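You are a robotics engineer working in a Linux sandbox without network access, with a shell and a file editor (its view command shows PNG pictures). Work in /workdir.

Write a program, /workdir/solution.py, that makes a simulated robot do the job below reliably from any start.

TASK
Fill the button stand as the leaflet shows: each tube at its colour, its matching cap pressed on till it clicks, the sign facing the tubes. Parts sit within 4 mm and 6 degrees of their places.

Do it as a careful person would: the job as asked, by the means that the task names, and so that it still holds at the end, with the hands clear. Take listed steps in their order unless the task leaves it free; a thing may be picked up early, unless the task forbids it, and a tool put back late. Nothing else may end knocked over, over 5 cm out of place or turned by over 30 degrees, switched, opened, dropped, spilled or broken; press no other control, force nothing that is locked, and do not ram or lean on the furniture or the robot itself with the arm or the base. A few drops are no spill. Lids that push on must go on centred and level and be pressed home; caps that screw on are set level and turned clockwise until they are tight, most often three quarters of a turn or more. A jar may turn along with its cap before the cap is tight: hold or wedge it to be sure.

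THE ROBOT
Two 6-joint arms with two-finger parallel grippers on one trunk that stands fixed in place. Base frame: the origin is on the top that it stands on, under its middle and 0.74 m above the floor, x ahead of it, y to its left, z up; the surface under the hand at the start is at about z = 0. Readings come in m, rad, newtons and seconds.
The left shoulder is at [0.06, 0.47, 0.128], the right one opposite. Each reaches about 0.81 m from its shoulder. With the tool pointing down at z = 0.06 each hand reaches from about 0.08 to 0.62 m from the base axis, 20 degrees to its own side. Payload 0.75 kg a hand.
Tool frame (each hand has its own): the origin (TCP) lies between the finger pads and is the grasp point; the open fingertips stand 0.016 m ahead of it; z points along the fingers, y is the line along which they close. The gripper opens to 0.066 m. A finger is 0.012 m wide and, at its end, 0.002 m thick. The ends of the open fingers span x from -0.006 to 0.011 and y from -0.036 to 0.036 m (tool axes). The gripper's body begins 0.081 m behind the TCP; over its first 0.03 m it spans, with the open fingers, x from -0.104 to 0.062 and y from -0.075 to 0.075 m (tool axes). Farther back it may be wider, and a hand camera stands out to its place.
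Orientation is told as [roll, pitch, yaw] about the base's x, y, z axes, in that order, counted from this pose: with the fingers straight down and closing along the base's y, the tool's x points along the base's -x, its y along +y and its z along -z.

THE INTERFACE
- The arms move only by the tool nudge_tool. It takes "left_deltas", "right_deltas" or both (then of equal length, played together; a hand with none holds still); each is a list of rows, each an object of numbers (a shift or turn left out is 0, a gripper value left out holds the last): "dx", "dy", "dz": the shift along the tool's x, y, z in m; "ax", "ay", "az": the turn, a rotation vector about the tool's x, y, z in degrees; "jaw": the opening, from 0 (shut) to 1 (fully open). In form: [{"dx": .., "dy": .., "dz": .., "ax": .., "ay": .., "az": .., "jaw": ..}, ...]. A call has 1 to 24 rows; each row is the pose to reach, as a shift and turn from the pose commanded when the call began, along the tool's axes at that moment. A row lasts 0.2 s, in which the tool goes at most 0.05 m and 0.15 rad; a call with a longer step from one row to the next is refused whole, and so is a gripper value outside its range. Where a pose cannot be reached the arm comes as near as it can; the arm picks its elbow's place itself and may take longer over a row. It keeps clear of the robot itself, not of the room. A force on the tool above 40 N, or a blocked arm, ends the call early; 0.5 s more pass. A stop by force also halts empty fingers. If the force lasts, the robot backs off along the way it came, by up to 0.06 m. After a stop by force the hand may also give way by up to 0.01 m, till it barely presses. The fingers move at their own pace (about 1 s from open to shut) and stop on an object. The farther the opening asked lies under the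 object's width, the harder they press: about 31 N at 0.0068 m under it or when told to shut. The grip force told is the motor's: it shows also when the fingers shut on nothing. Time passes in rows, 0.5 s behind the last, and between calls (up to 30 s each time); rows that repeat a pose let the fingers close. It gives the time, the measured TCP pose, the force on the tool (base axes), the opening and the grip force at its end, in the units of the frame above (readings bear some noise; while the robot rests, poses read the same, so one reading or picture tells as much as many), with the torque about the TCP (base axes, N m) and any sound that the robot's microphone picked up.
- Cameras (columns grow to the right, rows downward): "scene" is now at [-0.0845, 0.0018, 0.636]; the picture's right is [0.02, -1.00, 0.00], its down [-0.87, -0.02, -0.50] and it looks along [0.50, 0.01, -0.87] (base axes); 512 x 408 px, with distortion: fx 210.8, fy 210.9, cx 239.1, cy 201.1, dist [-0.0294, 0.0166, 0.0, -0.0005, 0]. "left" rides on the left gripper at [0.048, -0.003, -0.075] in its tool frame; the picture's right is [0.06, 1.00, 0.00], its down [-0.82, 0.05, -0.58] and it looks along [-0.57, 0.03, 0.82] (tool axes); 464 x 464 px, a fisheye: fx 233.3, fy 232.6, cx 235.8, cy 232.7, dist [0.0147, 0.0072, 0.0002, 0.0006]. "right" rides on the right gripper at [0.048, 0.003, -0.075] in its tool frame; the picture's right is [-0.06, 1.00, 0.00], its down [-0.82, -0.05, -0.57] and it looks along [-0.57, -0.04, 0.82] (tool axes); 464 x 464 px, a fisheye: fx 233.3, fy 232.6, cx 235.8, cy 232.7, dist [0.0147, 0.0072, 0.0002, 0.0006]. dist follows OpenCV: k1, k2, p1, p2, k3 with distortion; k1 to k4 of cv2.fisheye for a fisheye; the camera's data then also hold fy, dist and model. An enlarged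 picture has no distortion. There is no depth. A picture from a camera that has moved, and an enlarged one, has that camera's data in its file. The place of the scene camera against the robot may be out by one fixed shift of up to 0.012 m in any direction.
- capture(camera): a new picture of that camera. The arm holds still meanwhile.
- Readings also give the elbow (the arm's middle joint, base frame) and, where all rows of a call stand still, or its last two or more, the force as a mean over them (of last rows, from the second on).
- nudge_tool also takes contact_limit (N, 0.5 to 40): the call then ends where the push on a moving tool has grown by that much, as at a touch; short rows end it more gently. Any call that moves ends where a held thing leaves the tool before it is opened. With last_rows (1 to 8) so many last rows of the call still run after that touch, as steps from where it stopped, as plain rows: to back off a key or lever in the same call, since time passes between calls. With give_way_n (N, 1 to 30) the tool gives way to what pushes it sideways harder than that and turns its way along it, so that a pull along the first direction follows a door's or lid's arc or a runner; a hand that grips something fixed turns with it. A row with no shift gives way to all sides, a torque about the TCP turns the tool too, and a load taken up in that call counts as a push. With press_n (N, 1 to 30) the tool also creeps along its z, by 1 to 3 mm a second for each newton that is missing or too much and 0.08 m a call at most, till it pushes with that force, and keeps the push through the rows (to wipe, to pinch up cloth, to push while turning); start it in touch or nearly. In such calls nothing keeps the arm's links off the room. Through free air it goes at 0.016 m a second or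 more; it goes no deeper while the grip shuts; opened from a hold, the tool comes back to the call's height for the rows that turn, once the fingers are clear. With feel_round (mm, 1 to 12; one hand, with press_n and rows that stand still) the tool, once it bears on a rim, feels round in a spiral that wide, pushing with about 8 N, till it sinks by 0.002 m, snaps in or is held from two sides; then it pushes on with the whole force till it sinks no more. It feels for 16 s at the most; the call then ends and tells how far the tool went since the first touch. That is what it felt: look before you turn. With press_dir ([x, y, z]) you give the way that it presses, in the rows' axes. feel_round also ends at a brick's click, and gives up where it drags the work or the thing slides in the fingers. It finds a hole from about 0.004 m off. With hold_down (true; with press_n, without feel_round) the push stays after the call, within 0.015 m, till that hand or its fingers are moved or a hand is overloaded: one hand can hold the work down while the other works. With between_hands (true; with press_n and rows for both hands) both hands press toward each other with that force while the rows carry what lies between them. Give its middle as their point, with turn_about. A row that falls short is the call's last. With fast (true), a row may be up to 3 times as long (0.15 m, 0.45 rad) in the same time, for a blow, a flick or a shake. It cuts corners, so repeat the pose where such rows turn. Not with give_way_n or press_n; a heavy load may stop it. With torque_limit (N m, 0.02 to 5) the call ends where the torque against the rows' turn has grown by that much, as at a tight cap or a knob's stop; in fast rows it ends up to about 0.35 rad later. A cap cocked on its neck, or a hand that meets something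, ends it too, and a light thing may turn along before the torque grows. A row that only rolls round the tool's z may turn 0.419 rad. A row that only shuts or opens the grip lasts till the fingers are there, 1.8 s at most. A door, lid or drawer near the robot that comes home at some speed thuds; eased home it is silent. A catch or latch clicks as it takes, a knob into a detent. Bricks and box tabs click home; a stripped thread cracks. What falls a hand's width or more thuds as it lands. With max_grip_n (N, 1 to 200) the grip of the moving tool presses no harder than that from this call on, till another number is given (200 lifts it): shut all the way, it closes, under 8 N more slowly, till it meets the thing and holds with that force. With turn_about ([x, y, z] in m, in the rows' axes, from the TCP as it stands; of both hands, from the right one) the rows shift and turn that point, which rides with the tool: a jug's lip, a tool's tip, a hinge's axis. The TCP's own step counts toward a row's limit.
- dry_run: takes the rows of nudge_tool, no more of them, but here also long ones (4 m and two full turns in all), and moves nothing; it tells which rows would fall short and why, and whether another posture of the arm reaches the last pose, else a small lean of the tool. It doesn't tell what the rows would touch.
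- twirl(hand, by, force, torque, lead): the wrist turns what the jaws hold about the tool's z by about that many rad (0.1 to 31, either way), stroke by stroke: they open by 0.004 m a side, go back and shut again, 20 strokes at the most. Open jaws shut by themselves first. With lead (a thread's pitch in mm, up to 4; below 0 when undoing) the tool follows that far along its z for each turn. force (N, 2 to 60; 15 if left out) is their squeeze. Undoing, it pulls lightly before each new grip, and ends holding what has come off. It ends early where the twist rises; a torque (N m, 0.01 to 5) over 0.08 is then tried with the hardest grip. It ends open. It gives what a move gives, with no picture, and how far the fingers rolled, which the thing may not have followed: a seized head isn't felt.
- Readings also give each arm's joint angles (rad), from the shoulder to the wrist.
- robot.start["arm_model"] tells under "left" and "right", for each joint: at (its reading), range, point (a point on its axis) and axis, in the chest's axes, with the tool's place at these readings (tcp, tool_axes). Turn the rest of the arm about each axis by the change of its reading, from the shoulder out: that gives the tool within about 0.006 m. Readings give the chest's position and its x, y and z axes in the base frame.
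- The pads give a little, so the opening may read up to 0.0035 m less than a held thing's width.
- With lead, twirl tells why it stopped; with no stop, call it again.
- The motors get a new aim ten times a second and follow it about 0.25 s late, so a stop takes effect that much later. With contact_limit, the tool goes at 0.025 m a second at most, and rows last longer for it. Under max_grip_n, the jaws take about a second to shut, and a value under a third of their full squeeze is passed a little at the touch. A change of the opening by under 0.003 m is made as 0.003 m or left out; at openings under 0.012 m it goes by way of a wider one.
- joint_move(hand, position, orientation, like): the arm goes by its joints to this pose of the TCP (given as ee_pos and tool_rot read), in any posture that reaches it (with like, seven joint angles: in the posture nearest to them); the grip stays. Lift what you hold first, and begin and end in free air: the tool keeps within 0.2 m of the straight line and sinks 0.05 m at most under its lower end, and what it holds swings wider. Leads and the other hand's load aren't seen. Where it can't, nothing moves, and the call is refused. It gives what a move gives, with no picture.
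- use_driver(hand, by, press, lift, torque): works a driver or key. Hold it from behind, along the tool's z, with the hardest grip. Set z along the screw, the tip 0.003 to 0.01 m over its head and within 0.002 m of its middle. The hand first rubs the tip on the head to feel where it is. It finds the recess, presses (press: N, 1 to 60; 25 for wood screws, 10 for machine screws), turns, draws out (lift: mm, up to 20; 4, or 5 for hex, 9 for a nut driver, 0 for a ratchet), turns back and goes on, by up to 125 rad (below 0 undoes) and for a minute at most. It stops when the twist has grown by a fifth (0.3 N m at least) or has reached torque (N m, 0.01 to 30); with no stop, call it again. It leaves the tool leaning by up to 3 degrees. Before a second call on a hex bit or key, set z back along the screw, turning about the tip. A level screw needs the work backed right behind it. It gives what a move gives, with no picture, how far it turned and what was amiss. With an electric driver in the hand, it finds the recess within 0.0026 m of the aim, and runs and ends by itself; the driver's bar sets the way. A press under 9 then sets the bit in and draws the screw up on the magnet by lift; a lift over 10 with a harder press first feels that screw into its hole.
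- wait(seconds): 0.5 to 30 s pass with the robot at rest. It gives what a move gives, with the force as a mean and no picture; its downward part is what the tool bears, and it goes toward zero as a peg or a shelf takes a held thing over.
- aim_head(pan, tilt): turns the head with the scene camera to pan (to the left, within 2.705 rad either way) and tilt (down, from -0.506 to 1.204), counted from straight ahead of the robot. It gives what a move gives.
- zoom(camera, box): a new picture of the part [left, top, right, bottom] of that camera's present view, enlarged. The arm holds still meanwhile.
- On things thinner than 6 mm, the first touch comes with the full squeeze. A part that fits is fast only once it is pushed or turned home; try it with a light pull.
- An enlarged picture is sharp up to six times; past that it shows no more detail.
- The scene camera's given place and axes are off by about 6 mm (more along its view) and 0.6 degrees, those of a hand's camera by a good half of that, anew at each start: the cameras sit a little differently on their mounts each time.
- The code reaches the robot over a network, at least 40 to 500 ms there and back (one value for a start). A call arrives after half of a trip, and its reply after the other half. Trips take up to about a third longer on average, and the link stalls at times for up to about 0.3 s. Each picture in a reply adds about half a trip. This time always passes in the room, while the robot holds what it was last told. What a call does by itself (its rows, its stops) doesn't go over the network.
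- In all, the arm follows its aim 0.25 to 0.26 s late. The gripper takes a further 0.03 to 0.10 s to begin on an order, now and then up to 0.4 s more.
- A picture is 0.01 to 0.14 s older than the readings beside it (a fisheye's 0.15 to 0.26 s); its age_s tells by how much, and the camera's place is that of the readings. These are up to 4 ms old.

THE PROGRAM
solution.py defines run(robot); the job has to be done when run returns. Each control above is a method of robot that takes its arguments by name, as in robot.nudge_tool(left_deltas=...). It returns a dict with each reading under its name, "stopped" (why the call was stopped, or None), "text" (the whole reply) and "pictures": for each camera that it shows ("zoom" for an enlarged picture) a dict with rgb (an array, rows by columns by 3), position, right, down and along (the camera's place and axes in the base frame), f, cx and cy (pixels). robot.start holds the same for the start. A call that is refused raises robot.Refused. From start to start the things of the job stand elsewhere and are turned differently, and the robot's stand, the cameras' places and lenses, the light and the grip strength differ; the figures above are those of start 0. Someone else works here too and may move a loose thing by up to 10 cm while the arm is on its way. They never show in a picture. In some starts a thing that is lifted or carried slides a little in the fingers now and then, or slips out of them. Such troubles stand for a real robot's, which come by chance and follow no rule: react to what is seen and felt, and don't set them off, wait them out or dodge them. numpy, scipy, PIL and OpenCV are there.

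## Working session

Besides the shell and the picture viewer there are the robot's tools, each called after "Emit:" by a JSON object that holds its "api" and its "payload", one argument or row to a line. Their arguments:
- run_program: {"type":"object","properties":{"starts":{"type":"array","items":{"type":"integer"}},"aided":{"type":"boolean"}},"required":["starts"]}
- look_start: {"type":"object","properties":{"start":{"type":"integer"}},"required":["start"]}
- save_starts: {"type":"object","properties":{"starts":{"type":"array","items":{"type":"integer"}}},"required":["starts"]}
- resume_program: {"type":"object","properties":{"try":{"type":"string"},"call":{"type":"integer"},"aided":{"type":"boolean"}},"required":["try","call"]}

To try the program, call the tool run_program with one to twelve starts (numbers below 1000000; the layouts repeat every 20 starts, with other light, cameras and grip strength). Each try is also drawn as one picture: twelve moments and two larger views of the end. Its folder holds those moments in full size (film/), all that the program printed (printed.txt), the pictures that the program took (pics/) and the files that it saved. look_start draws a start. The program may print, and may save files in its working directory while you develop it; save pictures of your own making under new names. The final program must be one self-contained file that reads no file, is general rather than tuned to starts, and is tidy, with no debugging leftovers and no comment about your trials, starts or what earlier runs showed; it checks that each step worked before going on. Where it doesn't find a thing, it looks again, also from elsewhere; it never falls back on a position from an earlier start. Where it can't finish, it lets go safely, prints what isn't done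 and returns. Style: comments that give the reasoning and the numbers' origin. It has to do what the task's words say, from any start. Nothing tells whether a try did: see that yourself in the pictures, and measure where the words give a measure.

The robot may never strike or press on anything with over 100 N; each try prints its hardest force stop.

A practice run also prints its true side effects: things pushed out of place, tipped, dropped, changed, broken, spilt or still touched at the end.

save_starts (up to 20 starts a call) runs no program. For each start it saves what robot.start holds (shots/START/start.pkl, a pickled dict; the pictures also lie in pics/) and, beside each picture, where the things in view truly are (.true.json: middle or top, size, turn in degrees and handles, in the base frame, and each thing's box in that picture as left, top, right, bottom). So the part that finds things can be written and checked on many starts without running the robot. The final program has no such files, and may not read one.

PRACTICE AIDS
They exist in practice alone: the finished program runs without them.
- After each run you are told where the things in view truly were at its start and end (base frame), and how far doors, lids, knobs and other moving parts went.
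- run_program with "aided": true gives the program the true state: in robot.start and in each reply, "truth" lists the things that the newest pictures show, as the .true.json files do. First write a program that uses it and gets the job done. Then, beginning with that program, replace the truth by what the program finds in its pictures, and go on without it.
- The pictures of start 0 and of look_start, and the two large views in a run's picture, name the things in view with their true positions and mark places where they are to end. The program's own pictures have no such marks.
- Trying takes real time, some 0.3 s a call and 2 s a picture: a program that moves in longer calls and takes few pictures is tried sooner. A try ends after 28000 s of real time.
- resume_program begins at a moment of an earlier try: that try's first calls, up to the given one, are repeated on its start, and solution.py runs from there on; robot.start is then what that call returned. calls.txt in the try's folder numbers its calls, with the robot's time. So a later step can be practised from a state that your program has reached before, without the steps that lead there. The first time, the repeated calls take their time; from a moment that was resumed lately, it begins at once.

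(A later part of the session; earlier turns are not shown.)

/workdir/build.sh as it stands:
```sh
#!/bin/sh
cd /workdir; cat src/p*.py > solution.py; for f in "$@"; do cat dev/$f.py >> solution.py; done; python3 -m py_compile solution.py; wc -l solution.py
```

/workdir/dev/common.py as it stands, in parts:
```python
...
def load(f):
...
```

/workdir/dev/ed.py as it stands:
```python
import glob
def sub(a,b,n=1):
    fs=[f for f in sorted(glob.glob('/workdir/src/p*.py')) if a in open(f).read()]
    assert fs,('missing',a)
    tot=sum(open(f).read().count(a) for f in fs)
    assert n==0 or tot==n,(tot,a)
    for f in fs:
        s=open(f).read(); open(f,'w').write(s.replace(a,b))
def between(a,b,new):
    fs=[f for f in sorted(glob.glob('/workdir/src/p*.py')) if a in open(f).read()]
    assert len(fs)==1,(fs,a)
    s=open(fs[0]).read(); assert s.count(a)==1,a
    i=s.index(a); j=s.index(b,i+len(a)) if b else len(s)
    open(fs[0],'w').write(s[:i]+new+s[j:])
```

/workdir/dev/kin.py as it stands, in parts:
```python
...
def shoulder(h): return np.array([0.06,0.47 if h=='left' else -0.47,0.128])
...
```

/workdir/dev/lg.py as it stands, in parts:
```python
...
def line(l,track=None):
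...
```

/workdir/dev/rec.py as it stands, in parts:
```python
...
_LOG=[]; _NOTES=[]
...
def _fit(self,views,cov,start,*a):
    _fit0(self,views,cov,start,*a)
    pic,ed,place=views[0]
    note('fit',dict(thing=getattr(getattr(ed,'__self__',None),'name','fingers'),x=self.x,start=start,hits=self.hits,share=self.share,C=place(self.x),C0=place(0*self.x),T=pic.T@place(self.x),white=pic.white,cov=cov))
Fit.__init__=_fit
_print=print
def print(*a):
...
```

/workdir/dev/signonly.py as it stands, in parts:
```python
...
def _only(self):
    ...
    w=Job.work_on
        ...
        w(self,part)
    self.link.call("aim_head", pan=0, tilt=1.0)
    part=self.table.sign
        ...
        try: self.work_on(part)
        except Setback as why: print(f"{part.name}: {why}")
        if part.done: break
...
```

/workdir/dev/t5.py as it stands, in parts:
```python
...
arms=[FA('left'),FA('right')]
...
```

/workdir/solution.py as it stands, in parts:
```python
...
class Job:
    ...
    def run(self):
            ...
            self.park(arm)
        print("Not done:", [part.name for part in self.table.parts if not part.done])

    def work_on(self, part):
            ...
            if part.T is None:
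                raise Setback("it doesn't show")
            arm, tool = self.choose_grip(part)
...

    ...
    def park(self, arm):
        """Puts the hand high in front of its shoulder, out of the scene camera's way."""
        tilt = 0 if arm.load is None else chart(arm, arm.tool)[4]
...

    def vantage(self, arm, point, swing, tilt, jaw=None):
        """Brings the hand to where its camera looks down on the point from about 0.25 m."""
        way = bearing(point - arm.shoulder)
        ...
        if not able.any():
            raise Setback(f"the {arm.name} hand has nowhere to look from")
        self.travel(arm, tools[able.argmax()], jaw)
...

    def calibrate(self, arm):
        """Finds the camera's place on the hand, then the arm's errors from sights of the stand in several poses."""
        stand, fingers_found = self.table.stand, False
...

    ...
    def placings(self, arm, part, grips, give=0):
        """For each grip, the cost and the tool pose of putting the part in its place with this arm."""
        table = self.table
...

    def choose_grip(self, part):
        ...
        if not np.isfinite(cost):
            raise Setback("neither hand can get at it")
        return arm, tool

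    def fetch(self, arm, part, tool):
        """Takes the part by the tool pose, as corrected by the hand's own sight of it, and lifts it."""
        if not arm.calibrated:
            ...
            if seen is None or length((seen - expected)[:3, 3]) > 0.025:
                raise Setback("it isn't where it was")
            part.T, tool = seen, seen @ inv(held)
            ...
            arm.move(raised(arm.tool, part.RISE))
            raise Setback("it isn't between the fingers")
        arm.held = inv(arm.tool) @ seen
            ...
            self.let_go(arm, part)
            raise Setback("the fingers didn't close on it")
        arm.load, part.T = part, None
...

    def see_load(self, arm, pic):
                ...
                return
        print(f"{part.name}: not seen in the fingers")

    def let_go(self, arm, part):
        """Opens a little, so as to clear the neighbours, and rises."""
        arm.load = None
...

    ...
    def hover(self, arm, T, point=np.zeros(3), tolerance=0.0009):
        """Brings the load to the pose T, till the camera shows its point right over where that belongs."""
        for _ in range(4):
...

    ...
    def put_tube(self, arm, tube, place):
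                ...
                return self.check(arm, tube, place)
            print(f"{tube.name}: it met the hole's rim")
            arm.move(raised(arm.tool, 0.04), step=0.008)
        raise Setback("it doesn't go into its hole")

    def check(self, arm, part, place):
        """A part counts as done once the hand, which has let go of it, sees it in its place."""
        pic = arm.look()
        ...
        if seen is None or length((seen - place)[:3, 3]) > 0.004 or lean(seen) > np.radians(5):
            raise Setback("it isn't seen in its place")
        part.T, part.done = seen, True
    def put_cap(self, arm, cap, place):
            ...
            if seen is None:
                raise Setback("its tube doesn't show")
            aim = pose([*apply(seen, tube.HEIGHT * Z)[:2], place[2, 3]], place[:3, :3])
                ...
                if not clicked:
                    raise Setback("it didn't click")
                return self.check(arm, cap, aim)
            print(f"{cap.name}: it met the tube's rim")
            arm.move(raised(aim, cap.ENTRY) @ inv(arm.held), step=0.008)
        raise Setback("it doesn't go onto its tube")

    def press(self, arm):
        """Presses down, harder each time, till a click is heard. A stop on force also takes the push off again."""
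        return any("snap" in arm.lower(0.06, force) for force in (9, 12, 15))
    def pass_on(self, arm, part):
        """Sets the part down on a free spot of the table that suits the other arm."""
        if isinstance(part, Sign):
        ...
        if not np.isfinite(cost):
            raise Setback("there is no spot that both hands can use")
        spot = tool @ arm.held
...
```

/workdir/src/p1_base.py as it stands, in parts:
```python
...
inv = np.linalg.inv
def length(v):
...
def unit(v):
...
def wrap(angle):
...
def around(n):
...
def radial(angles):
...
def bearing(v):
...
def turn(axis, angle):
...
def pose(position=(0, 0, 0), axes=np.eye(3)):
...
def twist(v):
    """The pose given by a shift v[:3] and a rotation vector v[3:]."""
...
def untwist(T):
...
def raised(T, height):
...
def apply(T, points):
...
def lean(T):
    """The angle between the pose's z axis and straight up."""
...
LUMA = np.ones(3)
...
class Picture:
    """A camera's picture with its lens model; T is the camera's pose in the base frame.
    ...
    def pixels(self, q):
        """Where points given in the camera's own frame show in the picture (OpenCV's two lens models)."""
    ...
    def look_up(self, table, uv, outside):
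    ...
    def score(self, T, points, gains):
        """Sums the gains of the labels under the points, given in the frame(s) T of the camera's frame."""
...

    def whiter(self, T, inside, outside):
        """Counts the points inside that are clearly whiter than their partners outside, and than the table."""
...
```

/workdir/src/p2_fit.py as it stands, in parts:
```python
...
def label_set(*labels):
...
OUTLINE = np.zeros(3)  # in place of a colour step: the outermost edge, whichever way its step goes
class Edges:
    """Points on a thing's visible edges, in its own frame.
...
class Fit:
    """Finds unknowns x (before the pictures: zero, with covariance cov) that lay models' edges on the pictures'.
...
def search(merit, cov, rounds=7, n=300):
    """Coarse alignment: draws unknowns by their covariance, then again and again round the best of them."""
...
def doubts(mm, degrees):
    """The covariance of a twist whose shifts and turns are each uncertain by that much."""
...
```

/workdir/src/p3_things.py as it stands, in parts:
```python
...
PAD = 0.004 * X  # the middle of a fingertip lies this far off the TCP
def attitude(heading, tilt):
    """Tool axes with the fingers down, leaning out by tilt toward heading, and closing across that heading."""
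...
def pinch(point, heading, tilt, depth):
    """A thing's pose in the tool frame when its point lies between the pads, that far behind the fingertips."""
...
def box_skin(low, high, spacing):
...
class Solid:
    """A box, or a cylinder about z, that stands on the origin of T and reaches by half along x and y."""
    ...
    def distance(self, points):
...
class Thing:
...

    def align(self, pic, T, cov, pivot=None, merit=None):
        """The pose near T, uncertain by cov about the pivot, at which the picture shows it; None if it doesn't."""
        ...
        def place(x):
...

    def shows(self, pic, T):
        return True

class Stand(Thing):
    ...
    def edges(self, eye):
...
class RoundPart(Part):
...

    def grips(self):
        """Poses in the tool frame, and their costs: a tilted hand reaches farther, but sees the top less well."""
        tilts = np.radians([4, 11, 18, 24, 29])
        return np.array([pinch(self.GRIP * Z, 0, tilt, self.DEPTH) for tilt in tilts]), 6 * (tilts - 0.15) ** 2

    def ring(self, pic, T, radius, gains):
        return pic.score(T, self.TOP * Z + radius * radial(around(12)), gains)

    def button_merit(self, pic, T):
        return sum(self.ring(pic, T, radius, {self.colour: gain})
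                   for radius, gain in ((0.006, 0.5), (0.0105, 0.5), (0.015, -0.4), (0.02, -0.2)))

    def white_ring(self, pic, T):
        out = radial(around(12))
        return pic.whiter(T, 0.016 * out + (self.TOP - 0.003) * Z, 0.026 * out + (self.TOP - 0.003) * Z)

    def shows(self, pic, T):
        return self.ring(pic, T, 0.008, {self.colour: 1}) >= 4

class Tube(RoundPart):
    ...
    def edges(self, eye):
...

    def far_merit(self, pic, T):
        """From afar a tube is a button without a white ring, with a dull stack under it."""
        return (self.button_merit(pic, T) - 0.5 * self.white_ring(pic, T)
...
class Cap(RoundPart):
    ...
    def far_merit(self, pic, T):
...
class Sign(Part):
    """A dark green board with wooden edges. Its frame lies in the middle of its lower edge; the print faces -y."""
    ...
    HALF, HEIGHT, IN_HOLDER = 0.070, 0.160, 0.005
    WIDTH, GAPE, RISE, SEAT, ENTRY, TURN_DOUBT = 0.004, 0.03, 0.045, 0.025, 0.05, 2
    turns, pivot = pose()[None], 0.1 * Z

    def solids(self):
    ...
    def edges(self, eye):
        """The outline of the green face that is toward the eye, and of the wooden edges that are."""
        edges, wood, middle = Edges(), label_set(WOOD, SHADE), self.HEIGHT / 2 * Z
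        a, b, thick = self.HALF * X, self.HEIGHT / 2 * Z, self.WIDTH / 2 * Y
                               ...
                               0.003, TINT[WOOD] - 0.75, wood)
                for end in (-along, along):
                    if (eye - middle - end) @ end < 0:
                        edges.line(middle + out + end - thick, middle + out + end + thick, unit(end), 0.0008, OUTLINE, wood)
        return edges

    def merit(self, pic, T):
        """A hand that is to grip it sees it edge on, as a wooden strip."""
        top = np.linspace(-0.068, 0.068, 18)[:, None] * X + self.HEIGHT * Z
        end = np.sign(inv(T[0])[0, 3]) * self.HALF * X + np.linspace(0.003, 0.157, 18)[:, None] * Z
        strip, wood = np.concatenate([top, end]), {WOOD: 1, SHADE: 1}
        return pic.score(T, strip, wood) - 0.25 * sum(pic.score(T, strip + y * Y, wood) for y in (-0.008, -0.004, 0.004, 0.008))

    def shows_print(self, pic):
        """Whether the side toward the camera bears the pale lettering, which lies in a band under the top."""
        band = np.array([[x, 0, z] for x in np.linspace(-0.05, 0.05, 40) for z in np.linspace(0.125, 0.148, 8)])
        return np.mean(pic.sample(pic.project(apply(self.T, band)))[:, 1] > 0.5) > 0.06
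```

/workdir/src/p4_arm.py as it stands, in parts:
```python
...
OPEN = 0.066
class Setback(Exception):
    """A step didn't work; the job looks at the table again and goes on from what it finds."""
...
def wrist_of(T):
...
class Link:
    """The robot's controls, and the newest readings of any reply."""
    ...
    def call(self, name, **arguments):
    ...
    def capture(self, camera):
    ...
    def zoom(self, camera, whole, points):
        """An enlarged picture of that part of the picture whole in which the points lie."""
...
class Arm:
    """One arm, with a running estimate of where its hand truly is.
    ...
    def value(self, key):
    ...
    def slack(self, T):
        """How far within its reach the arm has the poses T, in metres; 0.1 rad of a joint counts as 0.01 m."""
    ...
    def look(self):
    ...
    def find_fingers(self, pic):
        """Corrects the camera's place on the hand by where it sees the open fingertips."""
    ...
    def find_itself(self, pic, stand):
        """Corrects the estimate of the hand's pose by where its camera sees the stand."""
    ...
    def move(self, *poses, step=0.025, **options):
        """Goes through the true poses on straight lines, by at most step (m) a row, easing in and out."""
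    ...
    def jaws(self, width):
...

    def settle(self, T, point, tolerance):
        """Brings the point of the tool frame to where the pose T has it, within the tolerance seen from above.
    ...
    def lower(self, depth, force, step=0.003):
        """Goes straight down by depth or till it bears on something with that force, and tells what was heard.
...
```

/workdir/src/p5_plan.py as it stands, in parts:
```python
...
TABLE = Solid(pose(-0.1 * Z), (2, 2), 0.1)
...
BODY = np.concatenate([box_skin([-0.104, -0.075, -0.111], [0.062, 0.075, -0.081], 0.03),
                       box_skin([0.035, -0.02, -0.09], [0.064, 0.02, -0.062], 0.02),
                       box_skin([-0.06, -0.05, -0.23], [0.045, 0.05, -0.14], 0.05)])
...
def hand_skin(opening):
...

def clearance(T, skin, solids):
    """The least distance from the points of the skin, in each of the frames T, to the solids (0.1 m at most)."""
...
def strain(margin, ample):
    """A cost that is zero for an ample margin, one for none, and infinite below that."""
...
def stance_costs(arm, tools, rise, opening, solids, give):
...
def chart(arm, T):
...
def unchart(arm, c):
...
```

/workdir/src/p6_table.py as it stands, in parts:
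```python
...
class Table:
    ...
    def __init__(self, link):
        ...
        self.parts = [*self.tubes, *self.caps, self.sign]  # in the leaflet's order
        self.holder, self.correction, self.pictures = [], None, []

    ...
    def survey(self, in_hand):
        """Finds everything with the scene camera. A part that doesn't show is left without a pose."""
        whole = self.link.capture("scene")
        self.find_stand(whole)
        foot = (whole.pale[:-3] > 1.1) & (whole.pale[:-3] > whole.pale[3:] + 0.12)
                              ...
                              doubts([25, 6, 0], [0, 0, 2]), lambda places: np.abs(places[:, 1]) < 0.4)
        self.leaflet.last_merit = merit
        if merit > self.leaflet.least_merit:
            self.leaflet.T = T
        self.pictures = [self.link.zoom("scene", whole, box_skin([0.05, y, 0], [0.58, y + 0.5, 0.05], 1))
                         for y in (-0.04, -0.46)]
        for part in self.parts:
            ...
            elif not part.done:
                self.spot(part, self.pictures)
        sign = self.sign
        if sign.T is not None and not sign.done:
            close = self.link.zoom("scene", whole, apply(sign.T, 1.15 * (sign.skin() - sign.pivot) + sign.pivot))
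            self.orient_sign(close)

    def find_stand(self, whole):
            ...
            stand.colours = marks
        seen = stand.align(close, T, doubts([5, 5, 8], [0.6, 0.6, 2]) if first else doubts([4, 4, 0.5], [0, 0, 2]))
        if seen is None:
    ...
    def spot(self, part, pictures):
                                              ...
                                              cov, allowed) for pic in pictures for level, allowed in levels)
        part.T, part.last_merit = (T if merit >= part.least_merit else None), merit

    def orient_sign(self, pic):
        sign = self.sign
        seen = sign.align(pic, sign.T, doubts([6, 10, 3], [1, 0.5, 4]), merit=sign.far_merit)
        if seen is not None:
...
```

```bash
cd /workdir/dev && python3 - <<'E'
from ed import *
# ---- things
between('    def align(self, pic, T, cov','    def shows(self, pic, T):\n        return True','''    def align(self, pictures, T, cov, pivot=None):
        """The pose near T, uncertain by cov about the pivot, at which the pictures show it; None if they don't."""
        P = pose(self.pivot if pivot is None else pivot)
        views = [(pic, self.edges, lambda x, before=inv(pic.T) @ T @ P: before @ twist(x) @ inv(P)) for pic in pictures]
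        fit = Fit(views, cov, search(lambda x: sum(self.merit(pic, place(x)) for pic, _, place in views), cov))
        if fit.hits < self.least_hits or not all(self.shows(pic, place(fit.x)) for pic, _, place in views):
            return None
        return T @ P @ twist(fit.x) @ inv(P)

''')
sub("return self.ring(pic, T, 0.008, {self.colour: 1}) >= 4",'''"""In the hand's shadow a green button is as dark as the sign's board."""
        return self.ring(pic, T, 0.008, {self.colour: 1, BOARD: self.colour == GREEN}) >= 4''')
between('''    def grips(self):
        """Poses in the tool frame, and their costs. The hand may lean along''','    def far_merit(self, pic, T):\n        """Board along','''    def grips(self):
        """Poses in the tool frame, and their costs. The hand takes the top edge, best near the middle, where the
        board's weight doesn't twist it in the pads. It may lean along the board to reach farther."""
        grips, costs = [], []
        for heading in (0, np.pi):
            for tilt in np.radians(np.arange(-10, 71, 10)):
                for x in np.linspace(-0.056, 0.056, 9):
                    held = pinch(x * radial(heading) + self.GRIP * Z, heading, tilt, 0.009)
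                    gap = Solid(held, (self.HALF, 0.08), self.HEIGHT).distance(BODY).min()
                    if gap > 0.012:
                        grips.append(held)
                        costs.append(300 * x**2 + 0.3 * tilt**2 + strain(gap, 0.025))
        return np.array(grips), np.array(costs)

''')
sub("WIDTH, GAPE, RISE, SEAT, ENTRY, TURN_DOUBT = 0.004, 0.03, 0.045, 0.025, 0.05, 2","WIDTH, GRIP, GAPE, RISE, SEAT, ENTRY, TURN_DOUBT = 0.004, 0.142, 0.03, 0.045, 0.025, 0.05, 2")
between('''                for end in (-along, along):''','    def shows_print','''                for end in (-along, along):
                    corner = middle + out + end - thick, middle + out + end + thick, unit(end), 0.0008
                    if (eye - middle - end) @ end < 0:
                        edges.line(*corner, OUTLINE, wood)
                    elif out is b:
                        edges.line(*corner, LUMA, wood, wood)
        return edges

    def merit(self, pic, T):
        """Seen edge on, it is a wooden strip, whose top is better lit than its end."""
        near = np.sign(inv(T[0])[0, 3]) * X
        corner, wood = self.HALF * near + self.HEIGHT * Z, {WOOD: 1, SHADE: 1, HOLLOW: 1}
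        steps = np.linspace(0.002, 0.138, 18)[:, None]
        strip = np.concatenate([corner - steps * near, corner - 1.14 * steps * Z])
        merit = pic.score(T, strip, wood) - 0.25 * sum(pic.score(T, strip + y * Y, wood) for y in (-0.008, -0.004, 0.004, 0.008))
        steps = np.array([[0.001], [0.002], [0.004], [0.007], [0.011]])
        return merit + pic.paler(T, corner - steps * near, corner - steps * Z) + self.far_merit(pic, T)

''')
sub('edges, wood, middle = Edges(), label_set(WOOD, SHADE), self.HEIGHT / 2 * Z','edges, wood, middle = Edges(), label_set(WOOD, SHADE, HOLLOW), self.HEIGHT / 2 * Z')
between('    def whiter(self, T, inside, outside):',None,'''    def paler(self, T, inside, outside, floor=0):
        """Counts the points inside that are clearly paler than their partners outside, and than the floor."""
        a, b = (self.look_up(self.pale, self.pixels(apply(T, points)), np.nan) for points in (inside, outside))
        return np.nansum(np.clip((a - np.maximum(b, floor)) / 0.12, 0, 1), -1)

    def whiter(self, T, inside, outside):
        return self.paler(T, inside, outside, 0.95)
''')
# ---- table
sub("seen = stand.align(close, T,","seen = stand.align([close], T,")
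sub("seen = sign.align(pic, sign.T, doubts([6, 10, 3], [1, 0.5, 4]), merit=sign.far_merit)","seen = sign.align([pic], sign.T, doubts([6, 10, 3], [1, 0.5, 4]))")
sub('whole = self.link.capture("scene")\n        self.find_stand','self.whole = whole = self.link.capture("scene")\n        self.find_stand')
sub("self.holder, self.correction, self.pictures = [], None, []","self.holder, self.correction, self.whole = [], None, None")
sub('''self.pictures = [self.link.zoom("scene", whole, box_skin([0.05, y, 0], [0.58, y + 0.5, 0.05], 1))
                         for y in (-0.04, -0.46)]''','''pictures = [self.link.zoom("scene", whole, box_skin([0.05, y, 0], [0.58, y + 0.5, 0.05], 1))
                    for y in (-0.04, -0.46)]''')
sub("self.spot(part, self.pictures)","self.spot(part, pictures)")
sub('''            close = self.link.zoom("scene", whole, apply(sign.T, 1.15 * (sign.skin() - sign.pivot) + sign.pivot))
            self.orient_sign(close)''','''            self.orient_sign(self.link.zoom("scene", whole, apply(sign.T, sign.SURROUND)))''')
sub("    turns, pivot = pose()[None], 0.1 * Z\n","    SURROUND = box_skin([-0.085, -0.015, -0.02], [0.085, 0.015, 0.175], 1)\n    turns, pivot = pose()[None], 0.1 * Z\n")
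sub("        self.leaflet.last_merit = merit\n","")
sub("part.T, part.last_merit = (T if merit >= part.least_merit else None), merit","part.T = T if merit >= part.least_merit else None")
# ---- arm
sub('''    def settle(self, T, point, tolerance):''','''    def rise(self, height):
        """Goes straight up. The joints' friction turns round on the way, so a first move may fall well short."""
        goal = raised(self.tool, height)
        for _ in range(3):
            self.move(goal, step=0.008)
            if (goal - self.tool)[2, 3] < 0.004:
                break

    def settle(self, T, point, tolerance):''')
sub('''def clearance(T, skin, solids):''','''def hand_solids(T):
    """The fingers, the gripper's body and the wrist of a hand at the tool pose T."""
    return [Solid(T @ pose([x, 0, z]), half, height) for x, z, half, height in (
        (0.004, -0.02, (0.012, 0.035), 0.036), (0.004, -0.081, (0.019, 0.06), 0.061), (0.05, -0.09, (0.015, 0.02), 0.028),
        (-0.021, -0.111, (0.083, 0.075), 0.03), (-0.008, -0.26, (0.053, 0.05), 0.15))]


def clearance(T, skin, solids):''')
E
cat > ../src/p7_job.py <<'E'


# ---------------------------------------------------------------- the job

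class Job:
    def __init__(self, robot):
        self.link = Link(robot)
        self.arms = [Arm(self.link, "left"), Arm(self.link, "right")]
        self.table = Table(self.link)
        self.watcher = None  # the picture of the free hand that watches the sign go in

    def run(self):
        self.link.call("aim_head", pan=0, tilt=1.0)
        for part in self.table.parts:
            for _ in range(8):
                try:
                    self.work_on(part)
                except Setback as why:
                    print(f"{part.name}: {why}")
                if part.done:
                    break
        for arm in self.arms:
            self.park(arm)
        print("Not done:", [part.name for part in self.table.parts if not part.done])

    def work_on(self, part):
        self.survey()
        arm = next((arm for arm in self.arms if arm.load is part), None)
        if arm is None:
            if part.T is None:
                raise Setback("it doesn't show")
            if self.table.is_near_place(part):
                return self.push_home(part)
            arm, tool = self.choose_grip(part)
            self.fetch(arm, part, tool)
        self.deliver(arm, part)

    def survey(self):
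        for arm in self.arms:
            self.park(arm)
        self.table.survey([arm.load for arm in self.arms])

    def other(self, arm):
        return self.arms[1 - self.arms.index(arm)]

    # ------------------------------------------------ getting about

    def travel(self, arm, goal, jaw=None):
        skin = hand_skin(max(arm.value("opening"), jaw or 0))
        if arm.load is not None:
            skin = np.concatenate([skin, apply(arm.held, arm.load.skin())])
        solids = [TABLE, *self.table.solids(arm.load), *hand_solids(self.other(arm).tool)]
        arm.move(*find_way(arm, goal, skin, solids), jaw=jaw)

    def park(self, arm, heading=0, tilt=0):
        """Puts the hand high in front of its shoulder, out of the scene camera's way."""
        if arm.load is not None:
            tilt = chart(arm, arm.tool)[4]
        goal = unchart(arm, np.array([[-0.13 * np.sign(arm.shoulder[1]), 0.22, 0.34, heading, tilt]]))[0]
        if length((arm.tool - goal)[:3, 3]) > 0.04:
            self.travel(arm, goal)

    def vantage(self, arm, point, swing, tilt, jaw=None):
        """Brings the hand to where its camera looks down on the point from about 0.25 m."""
        way = bearing(point - arm.shoulder)
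        tools = np.array([pose(point * [1, 1, 0] - back * radial(way) + height * Z, attitude(way + swing, tilt))
                          for back in np.arange(0.03, 0.25, 0.03) for height in (0.2, 0.24)])
        able = (arm.slack(tools) > 0.015) & (clearance(tools, hand_skin(OPEN), self.table.solids()) > 0.035)
        if not able.any():
            raise Setback(f"the {arm.name} hand has nowhere to look from")
        self.travel(arm, tools[able.argmax()], jaw)
        return arm.look()

    def calibrate(self, arm):
        """Finds the camera's place on the hand, then the arm's errors from sights of the stand in several poses."""
        if arm.calibrated:
            return
        stand, fingers_found = self.table.stand, False
        for swing, tilt in ((0, 0.1), (0.7, 0.3), (-0.6, 0.2)):
            pic = self.vantage(arm, stand.T[:3, 3], swing, tilt, OPEN)
            fingers_found = fingers_found or arm.find_fingers(pic)
            if fingers_found or swing < 0:
                arm.find_itself(pic, stand)
        arm.calibrated = True

    # ------------------------------------------------ taking things

    def placings(self, arm, part, grips, give=0):
        """For each grip, the cost and the tool pose of putting the part in its place with this arm."""
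        table = self.table
        solids = table.solids(part, table.tubes[part.colour]) if isinstance(part, Cap) else table.solids(part)
        return best_stances(arm, part, table.place(part), grips, part.ENTRY, part.WIDTH + 0.01, solids, give)

    def takeovers(self, taker, sign, holds):
        """For each way that one hand may hold the sign, the cost and the grip by which the other best takes over."""
        grips, costs = sign.grips()
        costs = costs + self.placings(taker, sign, grips)[0]
        best = np.argsort(costs)[:40]
        tools, skin = inv(grips[best]), hand_skin(sign.WIDTH + sign.GAPE)
        gaps = np.array([np.min([clearance(raised(tools, h), skin, hand_solids(inv(held))) for h in (-sign.RISE, 0, sign.RISE)], 0)
                         for held in holds])
        total = costs[best] + 2 * strain(gaps - 0.012, 0.035)
        return total.min(1), grips[best][total.argmin(1)]

    def choose_grip(self, part):
        """The arm and tool pose to take the part with: one that can also put it in, or else pass it on."""
        grips, costs = part.grips()
        options = []
        for arm in self.arms:
            picks, tools = best_stances(arm, part, part.T, grips, part.RISE, part.WIDTH + part.GAPE, self.table.solids(part))
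            able = np.isfinite(picks)
            if able.any():
                passing = 1.2 + self.takeovers(self.other(arm), part, grips[able])[0] if isinstance(part, Sign) else 5
                total = (costs + picks)[able] + np.minimum(self.placings(arm, part, grips[able])[0], passing)
                options.append((total.min(), arm, tools[able][total.argmin()]))
        cost, arm, tool = min(options, key=lambda option: option[0], default=(np.inf, None, None))
        if not np.isfinite(cost):
            raise Setback("neither hand can get at it")
        return arm, tool

    def fetch(self, arm, part, tool):
        """Takes the part by the tool pose, as corrected by the hand's own sight of it, and lifts it."""
        self.calibrate(arm)
        held, expected, giver = inv(tool) @ part.T, part.T, self.other(arm)
        self.travel(arm, raised(tool, part.RISE), part.WIDTH + part.GAPE)
        for _ in range(4):
            seen = part.align([arm.look()], expected, doubts([6, 6, 2.5], [0.5, 0.5, part.TURN_DOUBT]))
            if seen is None or length((seen - expected)[:3, 3]) > 0.025:
                raise Setback("it isn't where it was")
            part.T, tool = seen, seen @ inv(held)
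            if length((arm.tool - tool)[:2, 3]) < 0.0015:
                break
            arm.settle(raised(tool, part.RISE), PAD, 0.001)
        arm.lower(arm.tool[2, 3] - tool[2, 3], 6, 0.005)
        # The fingers close only on what is between them: it may have been moved at the last moment.
        if isinstance(part, RoundPart):
            seen = part.align([arm.look()], part.T, doubts([2.5, 2.5, 2], [0.5, 0.5, 0]))
        if seen is None or np.any(np.abs(apply(inv(arm.tool) @ seen @ inv(held), PAD) - PAD) > [0.006, 0.006, 0.006]):
            arm.rise(part.RISE)
            raise Setback("it isn't between the fingers")
        arm.held = inv(arm.tool) @ seen
        arm.jaws(0)
        if not part.least_opening < arm.value("opening") < part.WIDTH + 0.003:
            self.let_go(arm, part)
            raise Setback("the fingers didn't close on it")
        arm.load = part
        arm.held = pose(-apply(arm.held, part.GRIP * Z)[1] * Y) @ arm.held  # the jaws centre what they close on
        if giver.load is part:
            self.let_go(giver, part)
            self.park(giver)
        else:
            arm.rise(part.RISE)
        part.T = None

    def see_load(self, arm, pictures, sideways=1):
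        """Measures how the load sits in the fingers. It can slide and pivot only in the plane of the pads;
        sideways (mm) is the doubt across them."""
        part, grip = arm.load, inv(arm.held) @ pose(PAD)
        axes = np.kron(np.eye(2), grip[:3, :3])
        for leeway in (1, 3):
            cov = axes @ doubts([2.5 * leeway, sideways, 3 * leeway], [0.8, 1.5 * leeway, 0.8]) @ axes.T
            seen = part.align(pictures, arm.tool @ arm.held, cov, grip[:3, 3])
            if seen is not None:
                arm.held = inv(arm.tool) @ seen
                return
        print(f"{part.name}: not seen in the fingers")

    def let_go(self, arm, part):
        """Opens a little, so as to clear the neighbours, and rises."""
        arm.load = None
        arm.jaws(min(OPEN, max(part.WIDTH, arm.value("opening")) + (0.02 if isinstance(part, Sign) else 0.011)))
        arm.rise(part.RISE)

    # ------------------------------------------------ putting things in

    def deliver(self, arm, part):
        costs, tools = self.placings(arm, part, arm.held[None], 0.005)
        if isinstance(part, Sign):
            takeover, grip = self.takeovers(self.other(arm), part, arm.held[None])
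            if costs[0] > 1.2 + takeover[0]:
                arm = self.hand_over(arm, part, grip[0])
            return self.put_sign(arm, part, self.table.place(part))
        if not np.isfinite(costs[0]):
            return self.pass_on(arm, part)
        self.travel(arm, raised(tools[0], part.ENTRY))
        (self.put_tube if isinstance(part, Tube) else self.put_cap)(arm, part, tools[0] @ arm.held)

    def sight(self, arm):
        """Measures where the load is against the stand.

        For a tube or a cap the hand's own picture tells that. The sign hides its slot from there, so it is watched
        by the scene camera and the free hand, which look across each other.
        """
        if isinstance(arm.load, Sign):
            points = apply(arm.tool @ arm.held, Sign.SURROUND)
            return self.see_load(arm, [self.link.zoom("scene", self.table.whole, points),
                                       self.link.zoom(self.other(arm).name, self.watcher, points)], 3)
        pic = arm.look()
        arm.find_itself(pic, self.table.stand)
        self.see_load(arm, [pic])
        return pic

    def hover(self, arm, T, point=np.zeros(3), tolerance=0.0009):
        """Brings the load to the pose T, till the camera shows its point right over where that belongs."""
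        for _ in range(4):
            arm.settle(T @ inv(arm.held), apply(arm.held, point), 0.0007)
            self.sight(arm)
            if length((apply(arm.tool @ arm.held, point) - apply(T, point))[:2]) < tolerance:
                break

    def height_over(self, arm, T, point=np.zeros(3)):
        return (apply(arm.tool @ arm.held, point) - apply(T, point))[2]

    def put_tube(self, arm, tube, place):
        for _ in range(3):
            self.sight(arm)
            self.hover(arm, raised(place, tube.SEAT + 0.01))
            arm.lower(self.height_over(arm, place) + 0.012, 8)
            if self.height_over(arm, place) < 0.008:
                tube.T = place
                self.let_go(arm, tube)
                return self.check(arm, tube, place)
            print(f"{tube.name}: it met the hole's rim")
            arm.rise(0.03)
        raise Setback("it doesn't go into its hole")

    def check(self, arm, part, place):
        """A part counts as done once the hand, which has let go of it, sees it in its place."""
        pic = arm.look()
        arm.find_itself(pic, self.table.stand)
        seen = part.align([pic], place, doubts([2.5, 2.5, 2.5], [1.5, 1.5, 0]))
        if seen is None or length((seen - place)[:3, 3]) > 0.004 or lean(seen) > np.radians(5):
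            raise Setback("it isn't seen in its place")
        part.T, part.done = seen, True

    def put_cap(self, arm, cap, place):
        tube = self.table.tubes[cap.colour]
        for _ in range(3):
            seen = tube.align([self.sight(arm)], self.table.place(tube), doubts([2, 2, 0.7], [1, 1, 0]))
            if seen is None:
                raise Setback("its tube doesn't show")
            aim = pose([*apply(seen, tube.HEIGHT * Z)[:2], place[2, 3]], place[:3, :3])
            self.hover(arm, raised(aim, cap.SEAT + 0.009))
            cap.clicked = "snap" in arm.lower(self.height_over(arm, aim) + 0.012, 4)
            if cap.clicked or self.height_over(arm, aim) < 0.007:
                self.press(arm, cap)
                cap.T = aim
                self.let_go(arm, cap)
                if not cap.clicked:
                    raise Setback("it didn't click")
                return self.check(arm, cap, aim)
            print(f"{cap.name}: it met the tube's rim")
            arm.rise(cap.ENTRY - self.height_over(arm, aim))
        raise Setback("it doesn't go onto its tube")

    def press(self, arm, cap):
        """Presses down, harder each time, till a click is heard. A stop on force also takes the push off again."""
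        cap.clicked = cap.clicked or any("snap" in arm.lower(0.06, force) for force in (8, 12, 16))

    def push_home(self, part):
        raise Setback("no push yet")

    def pass_on(self, arm, part):
        """Sets the part down on a free spot of the table that suits the other arm."""
        other, (grips, grip_costs) = self.other(arm), part.grips()
        solids = self.table.solids(part)
        spots = pose([[x, y, 0] for x in np.arange(0.12, 0.45, 0.03) for y in np.arange(-0.24, 0.25, 0.03)])
        room = np.minimum(clearance(spots, part.skin(), solids), 0.06) + 0.2 * np.minimum(
            0, 0.52 - np.maximum(*(length(spots[:, :2, 3] - a.shoulder[:2]) for a in self.arms)))
        onward = grip_costs + self.placings(other, part, grips)[0]
        options = []
        for k in np.argsort(-room)[:12]:
            here, tools = best_stances(arm, part, spots[k], arm.held[None], part.RISE, part.WIDTH + 0.01, solids)
            there, _ = best_stances(other, part, spots[k], grips, part.RISE, part.WIDTH + part.GAPE, solids)
            options.append((here[0] + np.min(there + onward) + 3 * strain(room[k] - 0.01, 0.05), tools[0]))
        cost, tool = min(options, key=lambda option: option[0])
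        if not np.isfinite(cost):
            raise Setback("there is no spot that both hands can use")
        spot = tool @ arm.held
        self.travel(arm, raised(tool, part.RISE))
        self.see_load(arm, [arm.look()])
        arm.settle(raised(spot, 0.02) @ inv(arm.held), PAD, 0.003)
        arm.lower(0.04, 4)
        part.T = spot
        self.let_go(arm, part)

    # ------------------------------------------------ the sign

    def hand_over(self, giver, sign, grip):
        """The sign can't stand on the table, so it goes from hand to hand in the air. Gives the arm that has it."""
        taker, solids = self.other(giver), self.table.solids(sign)
        if not taker.calibrated:
            self.calibrate(taker)
            self.park(taker)
        spots = (pose([[x, y, z] for x in (0.22, 0.3, 0.38) for y in (-0.12, 0, 0.12) for z in (0.05, 0.14)])[:, None]
                 @ turns_at(0, around(16))).reshape(-1, 4, 4)
        costs = strain(clearance(spots, sign.skin(), solids) - 0.02, 0.03)
        for arm, held in ((giver, giver.held), (taker, grip)):
            costs += stance_costs(arm, spots @ inv(held), sign.RISE, sign.WIDTH + sign.GAPE, solids, -0.01)
        if not np.isfinite(costs.min()):
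            raise Setback("the hands have nowhere to meet")
        spot = spots[costs.argmin()]
        self.travel(giver, spot @ inv(giver.held))
        self.see_load(giver, [self.link.zoom("scene", self.table.whole, apply(spot, sign.SURROUND))], 3)
        giver.move(spot @ inv(giver.held), step=0.005)
        sign.T = giver.tool @ giver.held
        self.fetch(taker, sign, sign.T @ inv(grip))
        return taker

    def post_watcher(self, arm):
        """Turns the parked hand toward the stand, and finds just where its camera is."""
        stand = self.table.stand
        self.calibrate(arm)
        self.park(arm, wrap(bearing(stand.T[:3, 3] - arm.shoulder - 0.22 * X) + 0.13 * np.sign(arm.shoulder[1])), 0.35)
        self.watcher = arm.look()
        arm.find_itself(self.link.zoom(arm.name, self.watcher, apply(stand.T, stand.SURROUND)), stand)
        self.watcher.T = arm.tool @ arm.mount

    def put_sign(self, arm, sign, place):
        """The slot leaves 1.5 mm all round. So one corner goes in first, well inside the slot's end, and slides
        to that end; the slot then guides the rest of the edge as the board is levelled."""
        self.post_watcher(self.other(arm))
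        self.travel(arm, raised(place, sign.ENTRY) @ inv(arm.held))
        side = 1 if wrist_of(inv(arm.held))[0] > 0 else -1
        corner, mouth = side * sign.HALF * X, raised(place, sign.SEAT)

        def tipped(degrees, inward, height):
            return mouth @ pose(corner - side * inward * X + height * Z, turn(Y, side * np.radians(degrees))) @ pose(-corner)

        for _ in range(8):
            self.sight(arm)
            first, second = (self.height_over(arm, mouth, point) for point in (corner, -corner))
            print(f"corners {first:.4f} {second:.4f}", np.round(untwist(inv(mouth) @ arm.tool @ arm.held) * np.repeat([1e3, 57.3], 3), 1))
            if first > -0.004:
                self.hover(arm, tipped(6, 0.006, 0.005), corner, 0.001)
                arm.lower(self.height_over(arm, mouth, corner) + 0.009, 4, 0.002)
            elif second > -0.004:
                for T in (tipped(6, -0.0015, -0.008), tipped(6, -0.0015, -0.008), tipped(1, -0.0015, -0.013)):
                    arm.move(T @ inv(arm.held), step=0.002, contact_limit=5)
            else:
                arm.move(raised(mouth, -0.015) @ inv(arm.held), step=0.002, contact_limit=5)
                arm.lower(0.03, 5, 0.002)
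                self.sight(arm)
                print("down", np.round(untwist(inv(mouth) @ arm.tool @ arm.held) * np.repeat([1e3, 57.3], 3), 1))
                sign.T = place
                self.let_go(arm, sign)
                sign.done = True
                return
        raise Setback("it doesn't go into its slot")


def run(robot):
    Job(robot).run()
E
python3 t6.py
```

```text
 0 r t 20 u   0 pick slack  33 direct 0.0 takeover 1.9 place slack  58 1.2s
 1 r t 30 u  -0 pick slack  95 direct 0.3 takeover inf place slack  24 1.4s
 2 r t 50 u -42 pick slack  77 direct inf takeover 0.5 -> t 40 u -28 place slack  93 1.3s
 3 r t 50 u -42 pick slack  67 direct inf takeover 0.5 -> t 40 u -28 place slack  89 1.1s
 4 r t 30 u   0 pick slack  63 direct 0.0 takeover inf place slack  50 1.3s
 5 r t 40 u -14 pick slack   1 direct 0.4 takeover inf place slack  14 1.2s
 6 r t 70 u -14 pick slack  57 direct 0.3 takeover 0.8 place slack  25 1.2s
 7 r t 30 u  -0 pick slack  10 direct 0.2 takeover inf place slack  23 1.2s
 8 r t 70 u -14 pick slack  33 direct 0.6 takeover inf place slack  13 1.3s
 9 r t 20 u -14 pick slack  36 direct 0.1 takeover inf place slack  30 1.3s
10 r t  0 u  -0 pick slack  54 direct 0.0 takeover inf place slack  45 1.3s
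11 r t 10 u  -0 pick slack  65 direct 0.0 takeover 3.2 place slack  44 1.2s
12 r t 40 u -14 pick slack  66 direct 0.1 takeover 1.3 place slack  46 1.3s
13 r t 20 u  -0 pick slack   8 direct 0.1 takeover inf place slack  41 1.4s
14 r t 70 u -42 pick slack  80 direct inf takeover 0.4 -> t 30 u -14 place slack  56 0.6s
15 l t 50 u -14 pick slack  42 direct 0.1 takeover inf place slack  77 1.2s
16 r t 40 u -14 pick slack  33 direct 0.1 takeover inf place slack  38 1.4s
17 r t 30 u -14 pick slack  39 direct 0.0 takeover inf place slack  91 0.5s
18 r t 60 u -14 pick slack  33 direct 0.1 takeover inf place slack  56 0.3s
19 r t 10 u   0 pick slack  56 direct 0.0 takeover inf place slack  46 1.3s
```

```bash
cd /workdir/dev && python3 - <<'E'
s=open('rec.py').read()
a=s.index("    pic,ed,place=views[0]"); b=s.index("Fit.__init__=_fit")
s=s[:a]+"""    for pic,ed,place in views:
        _LOG[pic.n-1]['notes'].append(('fit',dict(thing=getattr(getattr(ed,'__self__',None),'name','fingers'),x=self.x,start=start,hits=self.hits,share=self.share,C=place(self.x),C0=place(0*self.x),T=pic.T@place(self.x),white=pic.white,cov=cov,cam=pic.T)))
_pic0=Picture.__init__
def _pic(self,*a):
    _pic0(self,*a); self.n=len(_LOG)
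Picture.__init__=_pic
"""+s[b:]
open('rec.py','w').write(s)
E
cd .. && ./build.sh signonly rec
```

```text
1534 solution.py
```

Emit:
{"api": "run_program", "payload": {
  "starts": [0,1,2],
  "aided": true
}}

```text
start 0: the program ran to its end; ended at 448 s after 315 calls; force stops 0; side effects: bt sign is still touched; picture: runs/009_start0/film.png
truly, at the start (base frame, m): button stand middle [0.374, -0.044, 0.02], turned 59.0 degrees; red button tube middle [0.272, 0.271, 0.045], turned 178.0 degrees; yellow button tube middle [0.259, 0.212, 0.045], turned 80.0 degrees; green button tube middle [0.174, 0.058, 0.045], turned 1.0 degrees; blue button tube middle [0.431, 0.181, 0.045], turned -19.0 degrees; buttons sign middle [0.453, -0.293, 0.085], turned -95.0 degrees; red button cap middle [0.355, -0.302, 0.01], turned -96.0 degrees; yellow button cap middle [0.221, -0.192, 0.01], turned -1.0 degrees; green button cap middle [0.253, -0.277, 0.01], turned -143.0 degrees; blue button cap middle [0.113, -0.202, 0.01], turned 154.0 degrees; leaflet middle [0.632, 0.091, 0.133], turned -88.0 degrees; sign holder middle [0.453, -0.293, 0.015], turned -95.0 degrees
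truly, at the end (base frame, m): button stand middle [0.321, -0.018, 0.02], turned 70.0 degrees; red button tube middle [0.272, 0.271, 0.045], turned 178.0 degrees; yellow button tube middle [0.259, 0.212, 0.045], turned 80.0 degrees; green button tube middle [0.174, 0.058, 0.045], turned 1.0 degrees; blue button tube middle [0.431, 0.181, 0.045], turned -19.0 degrees; buttons sign middle [0.484, -0.406, 0.295], turned 8.0 degrees; red button cap middle [0.355, -0.302, 0.01], turned -96.0 degrees; yellow button cap middle [0.221, -0.192, 0.01], turned -1.0 degrees; green button cap middle [0.253, -0.277, 0.01], turned -143.0 degrees; blue button cap middle [0.113, -0.202, 0.01], turned 154.0 degrees; orange sieve middle [0.26, 0.508, 0.012], turned -65.0 degrees; purple sieve middle [0.385, 0.508, 0.012], turned 35.0 degrees; catch pan middle [0.26, 0.638, 0.012], turned -90.0 degrees; green sieve middle [0.385, 0.638, 0.012], turned -15.0 degrees; sign holder middle [0.452, -0.293, 0.015], turned -95.0 degrees; bead funnel middle [0.495, 0.66, 0.035], turned -90.0 degrees
[37] corners 0.0243 0.0185 [-6.2 -2.2 21.4 -1.1  2.4 -0.1]
[58] corners 0.0025 0.0116 [-1.6 -0.4  7.1 -0.4 -3.7 -0.8]
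[77] corners 0.0022 0.0138 [ 0.6 -3.6  8.  -0.4 -4.8 -0.7]
[98] corners 0.0028 0.0098 [-4.6 -1.5  6.3 -0.2 -2.9 -0.8]
[116] corners 0.0025 0.0124 [ 0.9 -1.8  7.4 -0.  -4.1 -0.7]
[137] corners 0.0038 0.0118 [-2.2 -1.3  7.8 -0.  -3.3  0.9]
[156] corners 0.0041 0.0149 [ 2.  -0.7  9.5 -0.2 -4.4 -0.4]
[166] corners 0.0043 0.0159 [ 6.  -1.4 10.1 -0.2 -4.8  0. ]
[185] sign: it doesn't go into its slot
[197] corners 0.0239 0.0116 [-16.9 -10.9  17.8  -1.4   5.1  -0.8]
[205] corners 0.0062 0.0164 [ 6.1 -0.7 11.3 -0.8 -4.2 -0.3]
[229] corners 0.0068 0.0140 [ 1.7 -1.5 10.4 -0.1 -3.   0.2]
[236] corners 0.0061 0.0200 [ 5.3 -1.  13.  -0.3 -5.7 -0.3]
[245] corners 0.0065 0.0191 [ 6.2 -2.1 12.8  0.2 -5.1 -0.8]
[265] corners 0.0074 0.0127 [-2.3 -2.1 10.  -0.3 -2.1  0.3]
[288] corners 0.0109 0.0080 [-8.7 -3.9  9.4 -2.   1.1  2.4]
[309] corners -0.0092 0.0129 [14.8  3.3  1.8  1.4 -9.1  1.2]
[312] sign: it doesn't go into its slot

start 1: the program ran to its end; ended at 126 s after 74 calls; force stops 0; side effects: none; picture: runs/009_start1/film.png
truly, at the start (base frame, m): button stand middle [0.278, 0.047, 0.02], turned 171.0 degrees; red button tube middle [0.405, 0.305, 0.045], turned -159.0 degrees; yellow button tube middle [0.324, 0.302, 0.045], turned -139.0 degrees; green button tube middle [0.19, 0.182, 0.045], turned -180.0 degrees; blue button tube middle [0.361, 0.232, 0.045], turned -19.0 degrees; buttons sign middle [0.346, -0.249, 0.085], turned -93.0 degrees; red button cap middle [0.28, -0.124, 0.01], turned -35.0 degrees; yellow button cap middle [0.096, -0.189, 0.01], turned -132.0 degrees; green button cap middle [0.232, -0.207, 0.01], turned 127.0 degrees; blue button cap middle [0.234, -0.318, 0.01], turned 19.0 degrees; leaflet middle [0.563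, 0.043, 0.133], turned -94.0 degrees; sign holder middle [0.346, -0.249, 0.015], turned -93.0 degrees
truly, at the end (base frame, m): button stand middle [0.278, 0.047, 0.02], turned 171.0 degrees; red button tube middle [0.405, 0.305, 0.045], turned -159.0 degrees; yellow button tube middle [0.324, 0.302, 0.045], turned -139.0 degrees; green button tube middle [0.19, 0.182, 0.045], turned -180.0 degrees; blue button tube middle [0.361, 0.232, 0.045], turned -19.0 degrees; buttons sign middle [0.271, 0.006, 0.094], turned 171.0 degrees; red button cap middle [0.28, -0.124, 0.01], turned -35.0 degrees; yellow button cap middle [0.096, -0.189, 0.01], turned -132.0 degrees; green button cap middle [0.232, -0.207, 0.01], turned 127.0 degrees; blue button cap middle [0.234, -0.318, 0.01], turned 19.0 degrees; purple sieve middle [0.335, 0.608, 0.012], turned 35.0 degrees; orange sieve middle [0.21, 0.608, 0.012], turned -65.0 degrees; sign holder middle [0.342, -0.25, 0.015], turned -94.0 degrees; green sieve middle [0.335, 0.738, 0.012], turned -15.0 degrees; catch pan middle [0.21, 0.738, 0.012], turned -90.0 degrees; bead funnel middle [0.445, 0.76, 0.035], turned -90.0 degrees
[34] corners 0.0318 0.0334 [-5.8  0.3 32.6  0.8  0.6 -0.9]
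[47] corners 0.0010 0.0146 [-5.  -0.2  7.8  0.1  5.6 -0. ]
[59] corners -0.0053 0.0093 [-6.   1.7  2.   0.3  6.  -0.1]
[64] corners -0.0167 -0.0102 [ -0.9   3.9 -13.5   1.7   2.7   0.9]
[69] down [ -1.4   5.3 -25.9   1.3   0.3   0.6]

start 2: the program ran to its end; ended at 380 s after 231 calls; force stops 0; side effects: none; picture: runs/009_start2/film.png
truly, at the start (base frame, m): button stand middle [0.254, 0.022, 0.02], turned -21.0 degrees; red button tube middle [0.411, 0.356, 0.045], turned 113.0 degrees; yellow button tube middle [0.406, 0.283, 0.045], turned 52.0 degrees; green button tube middle [0.209, 0.207, 0.045], turned -143.0 degrees; blue button tube middle [0.272, 0.222, 0.045], turned -81.0 degrees; buttons sign middle [0.39, -0.273, 0.085], turned -90.0 degrees; red button cap middle [0.275, -0.153, 0.01], turned 97.0 degrees; yellow button cap middle [0.134, -0.119, 0.01], turned 170.0 degrees; green button cap middle [0.216, -0.189, 0.01], turned -91.0 degrees; blue button cap middle [0.201, -0.257, 0.01], turned 63.0 degrees; leaflet middle [0.566, 0.004, 0.133], turned -85.0 degrees; sign holder middle [0.39, -0.273, 0.015], turned -90.0 degrees; purple sieve middle [0.335, 0.558, 0.012], turned 35.0 degrees; orange sieve middle [0.21, 0.558, 0.012], turned -65.0 degrees
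truly, at the end (base frame, m): button stand middle [0.254, 0.022, 0.02], turned -21.0 degrees; red button tube middle [0.411, 0.356, 0.045], turned 113.0 degrees; yellow button tube middle [0.406, 0.283, 0.045], turned 52.0 degrees; green button tube middle [0.209, 0.207, 0.045], turned -143.0 degrees; blue button tube middle [0.272, 0.222, 0.045], turned -81.0 degrees; buttons sign middle [0.27, 0.061, 0.094], turned -21.0 degrees; red button cap middle [0.275, -0.153, 0.01], turned 97.0 degrees; yellow button cap middle [0.134, -0.119, 0.01], turned 170.0 degrees; green button cap middle [0.216, -0.189, 0.01], turned -91.0 degrees; blue button cap middle [0.201, -0.257, 0.01], turned 63.0 degrees; purple sieve middle [0.335, 0.558, 0.012], turned 35.0 degrees; orange sieve middle [0.21, 0.558, 0.012], turned -65.0 degrees; sign holder middle [0.387, -0.273, 0.015], turned -91.0 degrees; green sieve middle [0.335, 0.688, 0.012], turned -15.0 degrees; catch pan middle [0.21, 0.688, 0.012], turned -90.0 degrees; bead funnel middle [0.445, 0.71, 0.035], turned -90.0 degrees
[50] corners 0.0329 0.0349 [ 3.4  0.2 33.9 -0.3 -0.8  0. ]
[68] corners 0.0000 0.0121 [ 4.5  0.2  6.1  0.1 -4.9  0. ]
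[78] corners -0.0036 0.0090 [ 4.   2.7  2.7  0.8 -5.2 -0.2]
[91] corners 0.0000 0.0117 [ 3.6  1.1  5.8  0.1 -4.8  0.4]
[101] corners -0.0001 0.0134 [ 5.  -0.4  6.7  0.4 -5.5 -0.2]
[113] corners -0.0001 0.0112 [ 2.9  0.4  5.5  1.  -4.7 -0.8]
[124] corners -0.0002 0.0114 [ 4.   0.6  5.6  0.4 -4.7 -0.1]
[140] corners -0.0002 0.0129 [ 5.3 -0.2  6.3  0.6 -5.4 -0. ]
[151] sign: it doesn't go into its slot
[163] corners 0.0226 0.0124 [-10.9   7.   17.5   0.4   4.2   0.5]
[176] corners -0.0021 0.0101 [ 6.3 -1.5  4.   0.2 -5.  -0.4]
[194] corners -0.0023 0.0111 [ 5.7  0.2  4.4  0.2 -5.5  0. ]
[202] corners -0.0022 0.0100 [ 4.4 -0.3  3.9  0.3 -5.   0. ]
[216] corners -0.0048 0.0069 [ 3.7  2.1  1.1  1.1 -4.8 -0. ]
[221] corners -0.0206 -0.0090 [  2.7   2.8 -14.8   1.3  -4.8  -0.3]
[226] down [  2.9   2.4 -28.4   1.1   0.3  -0.2]
```

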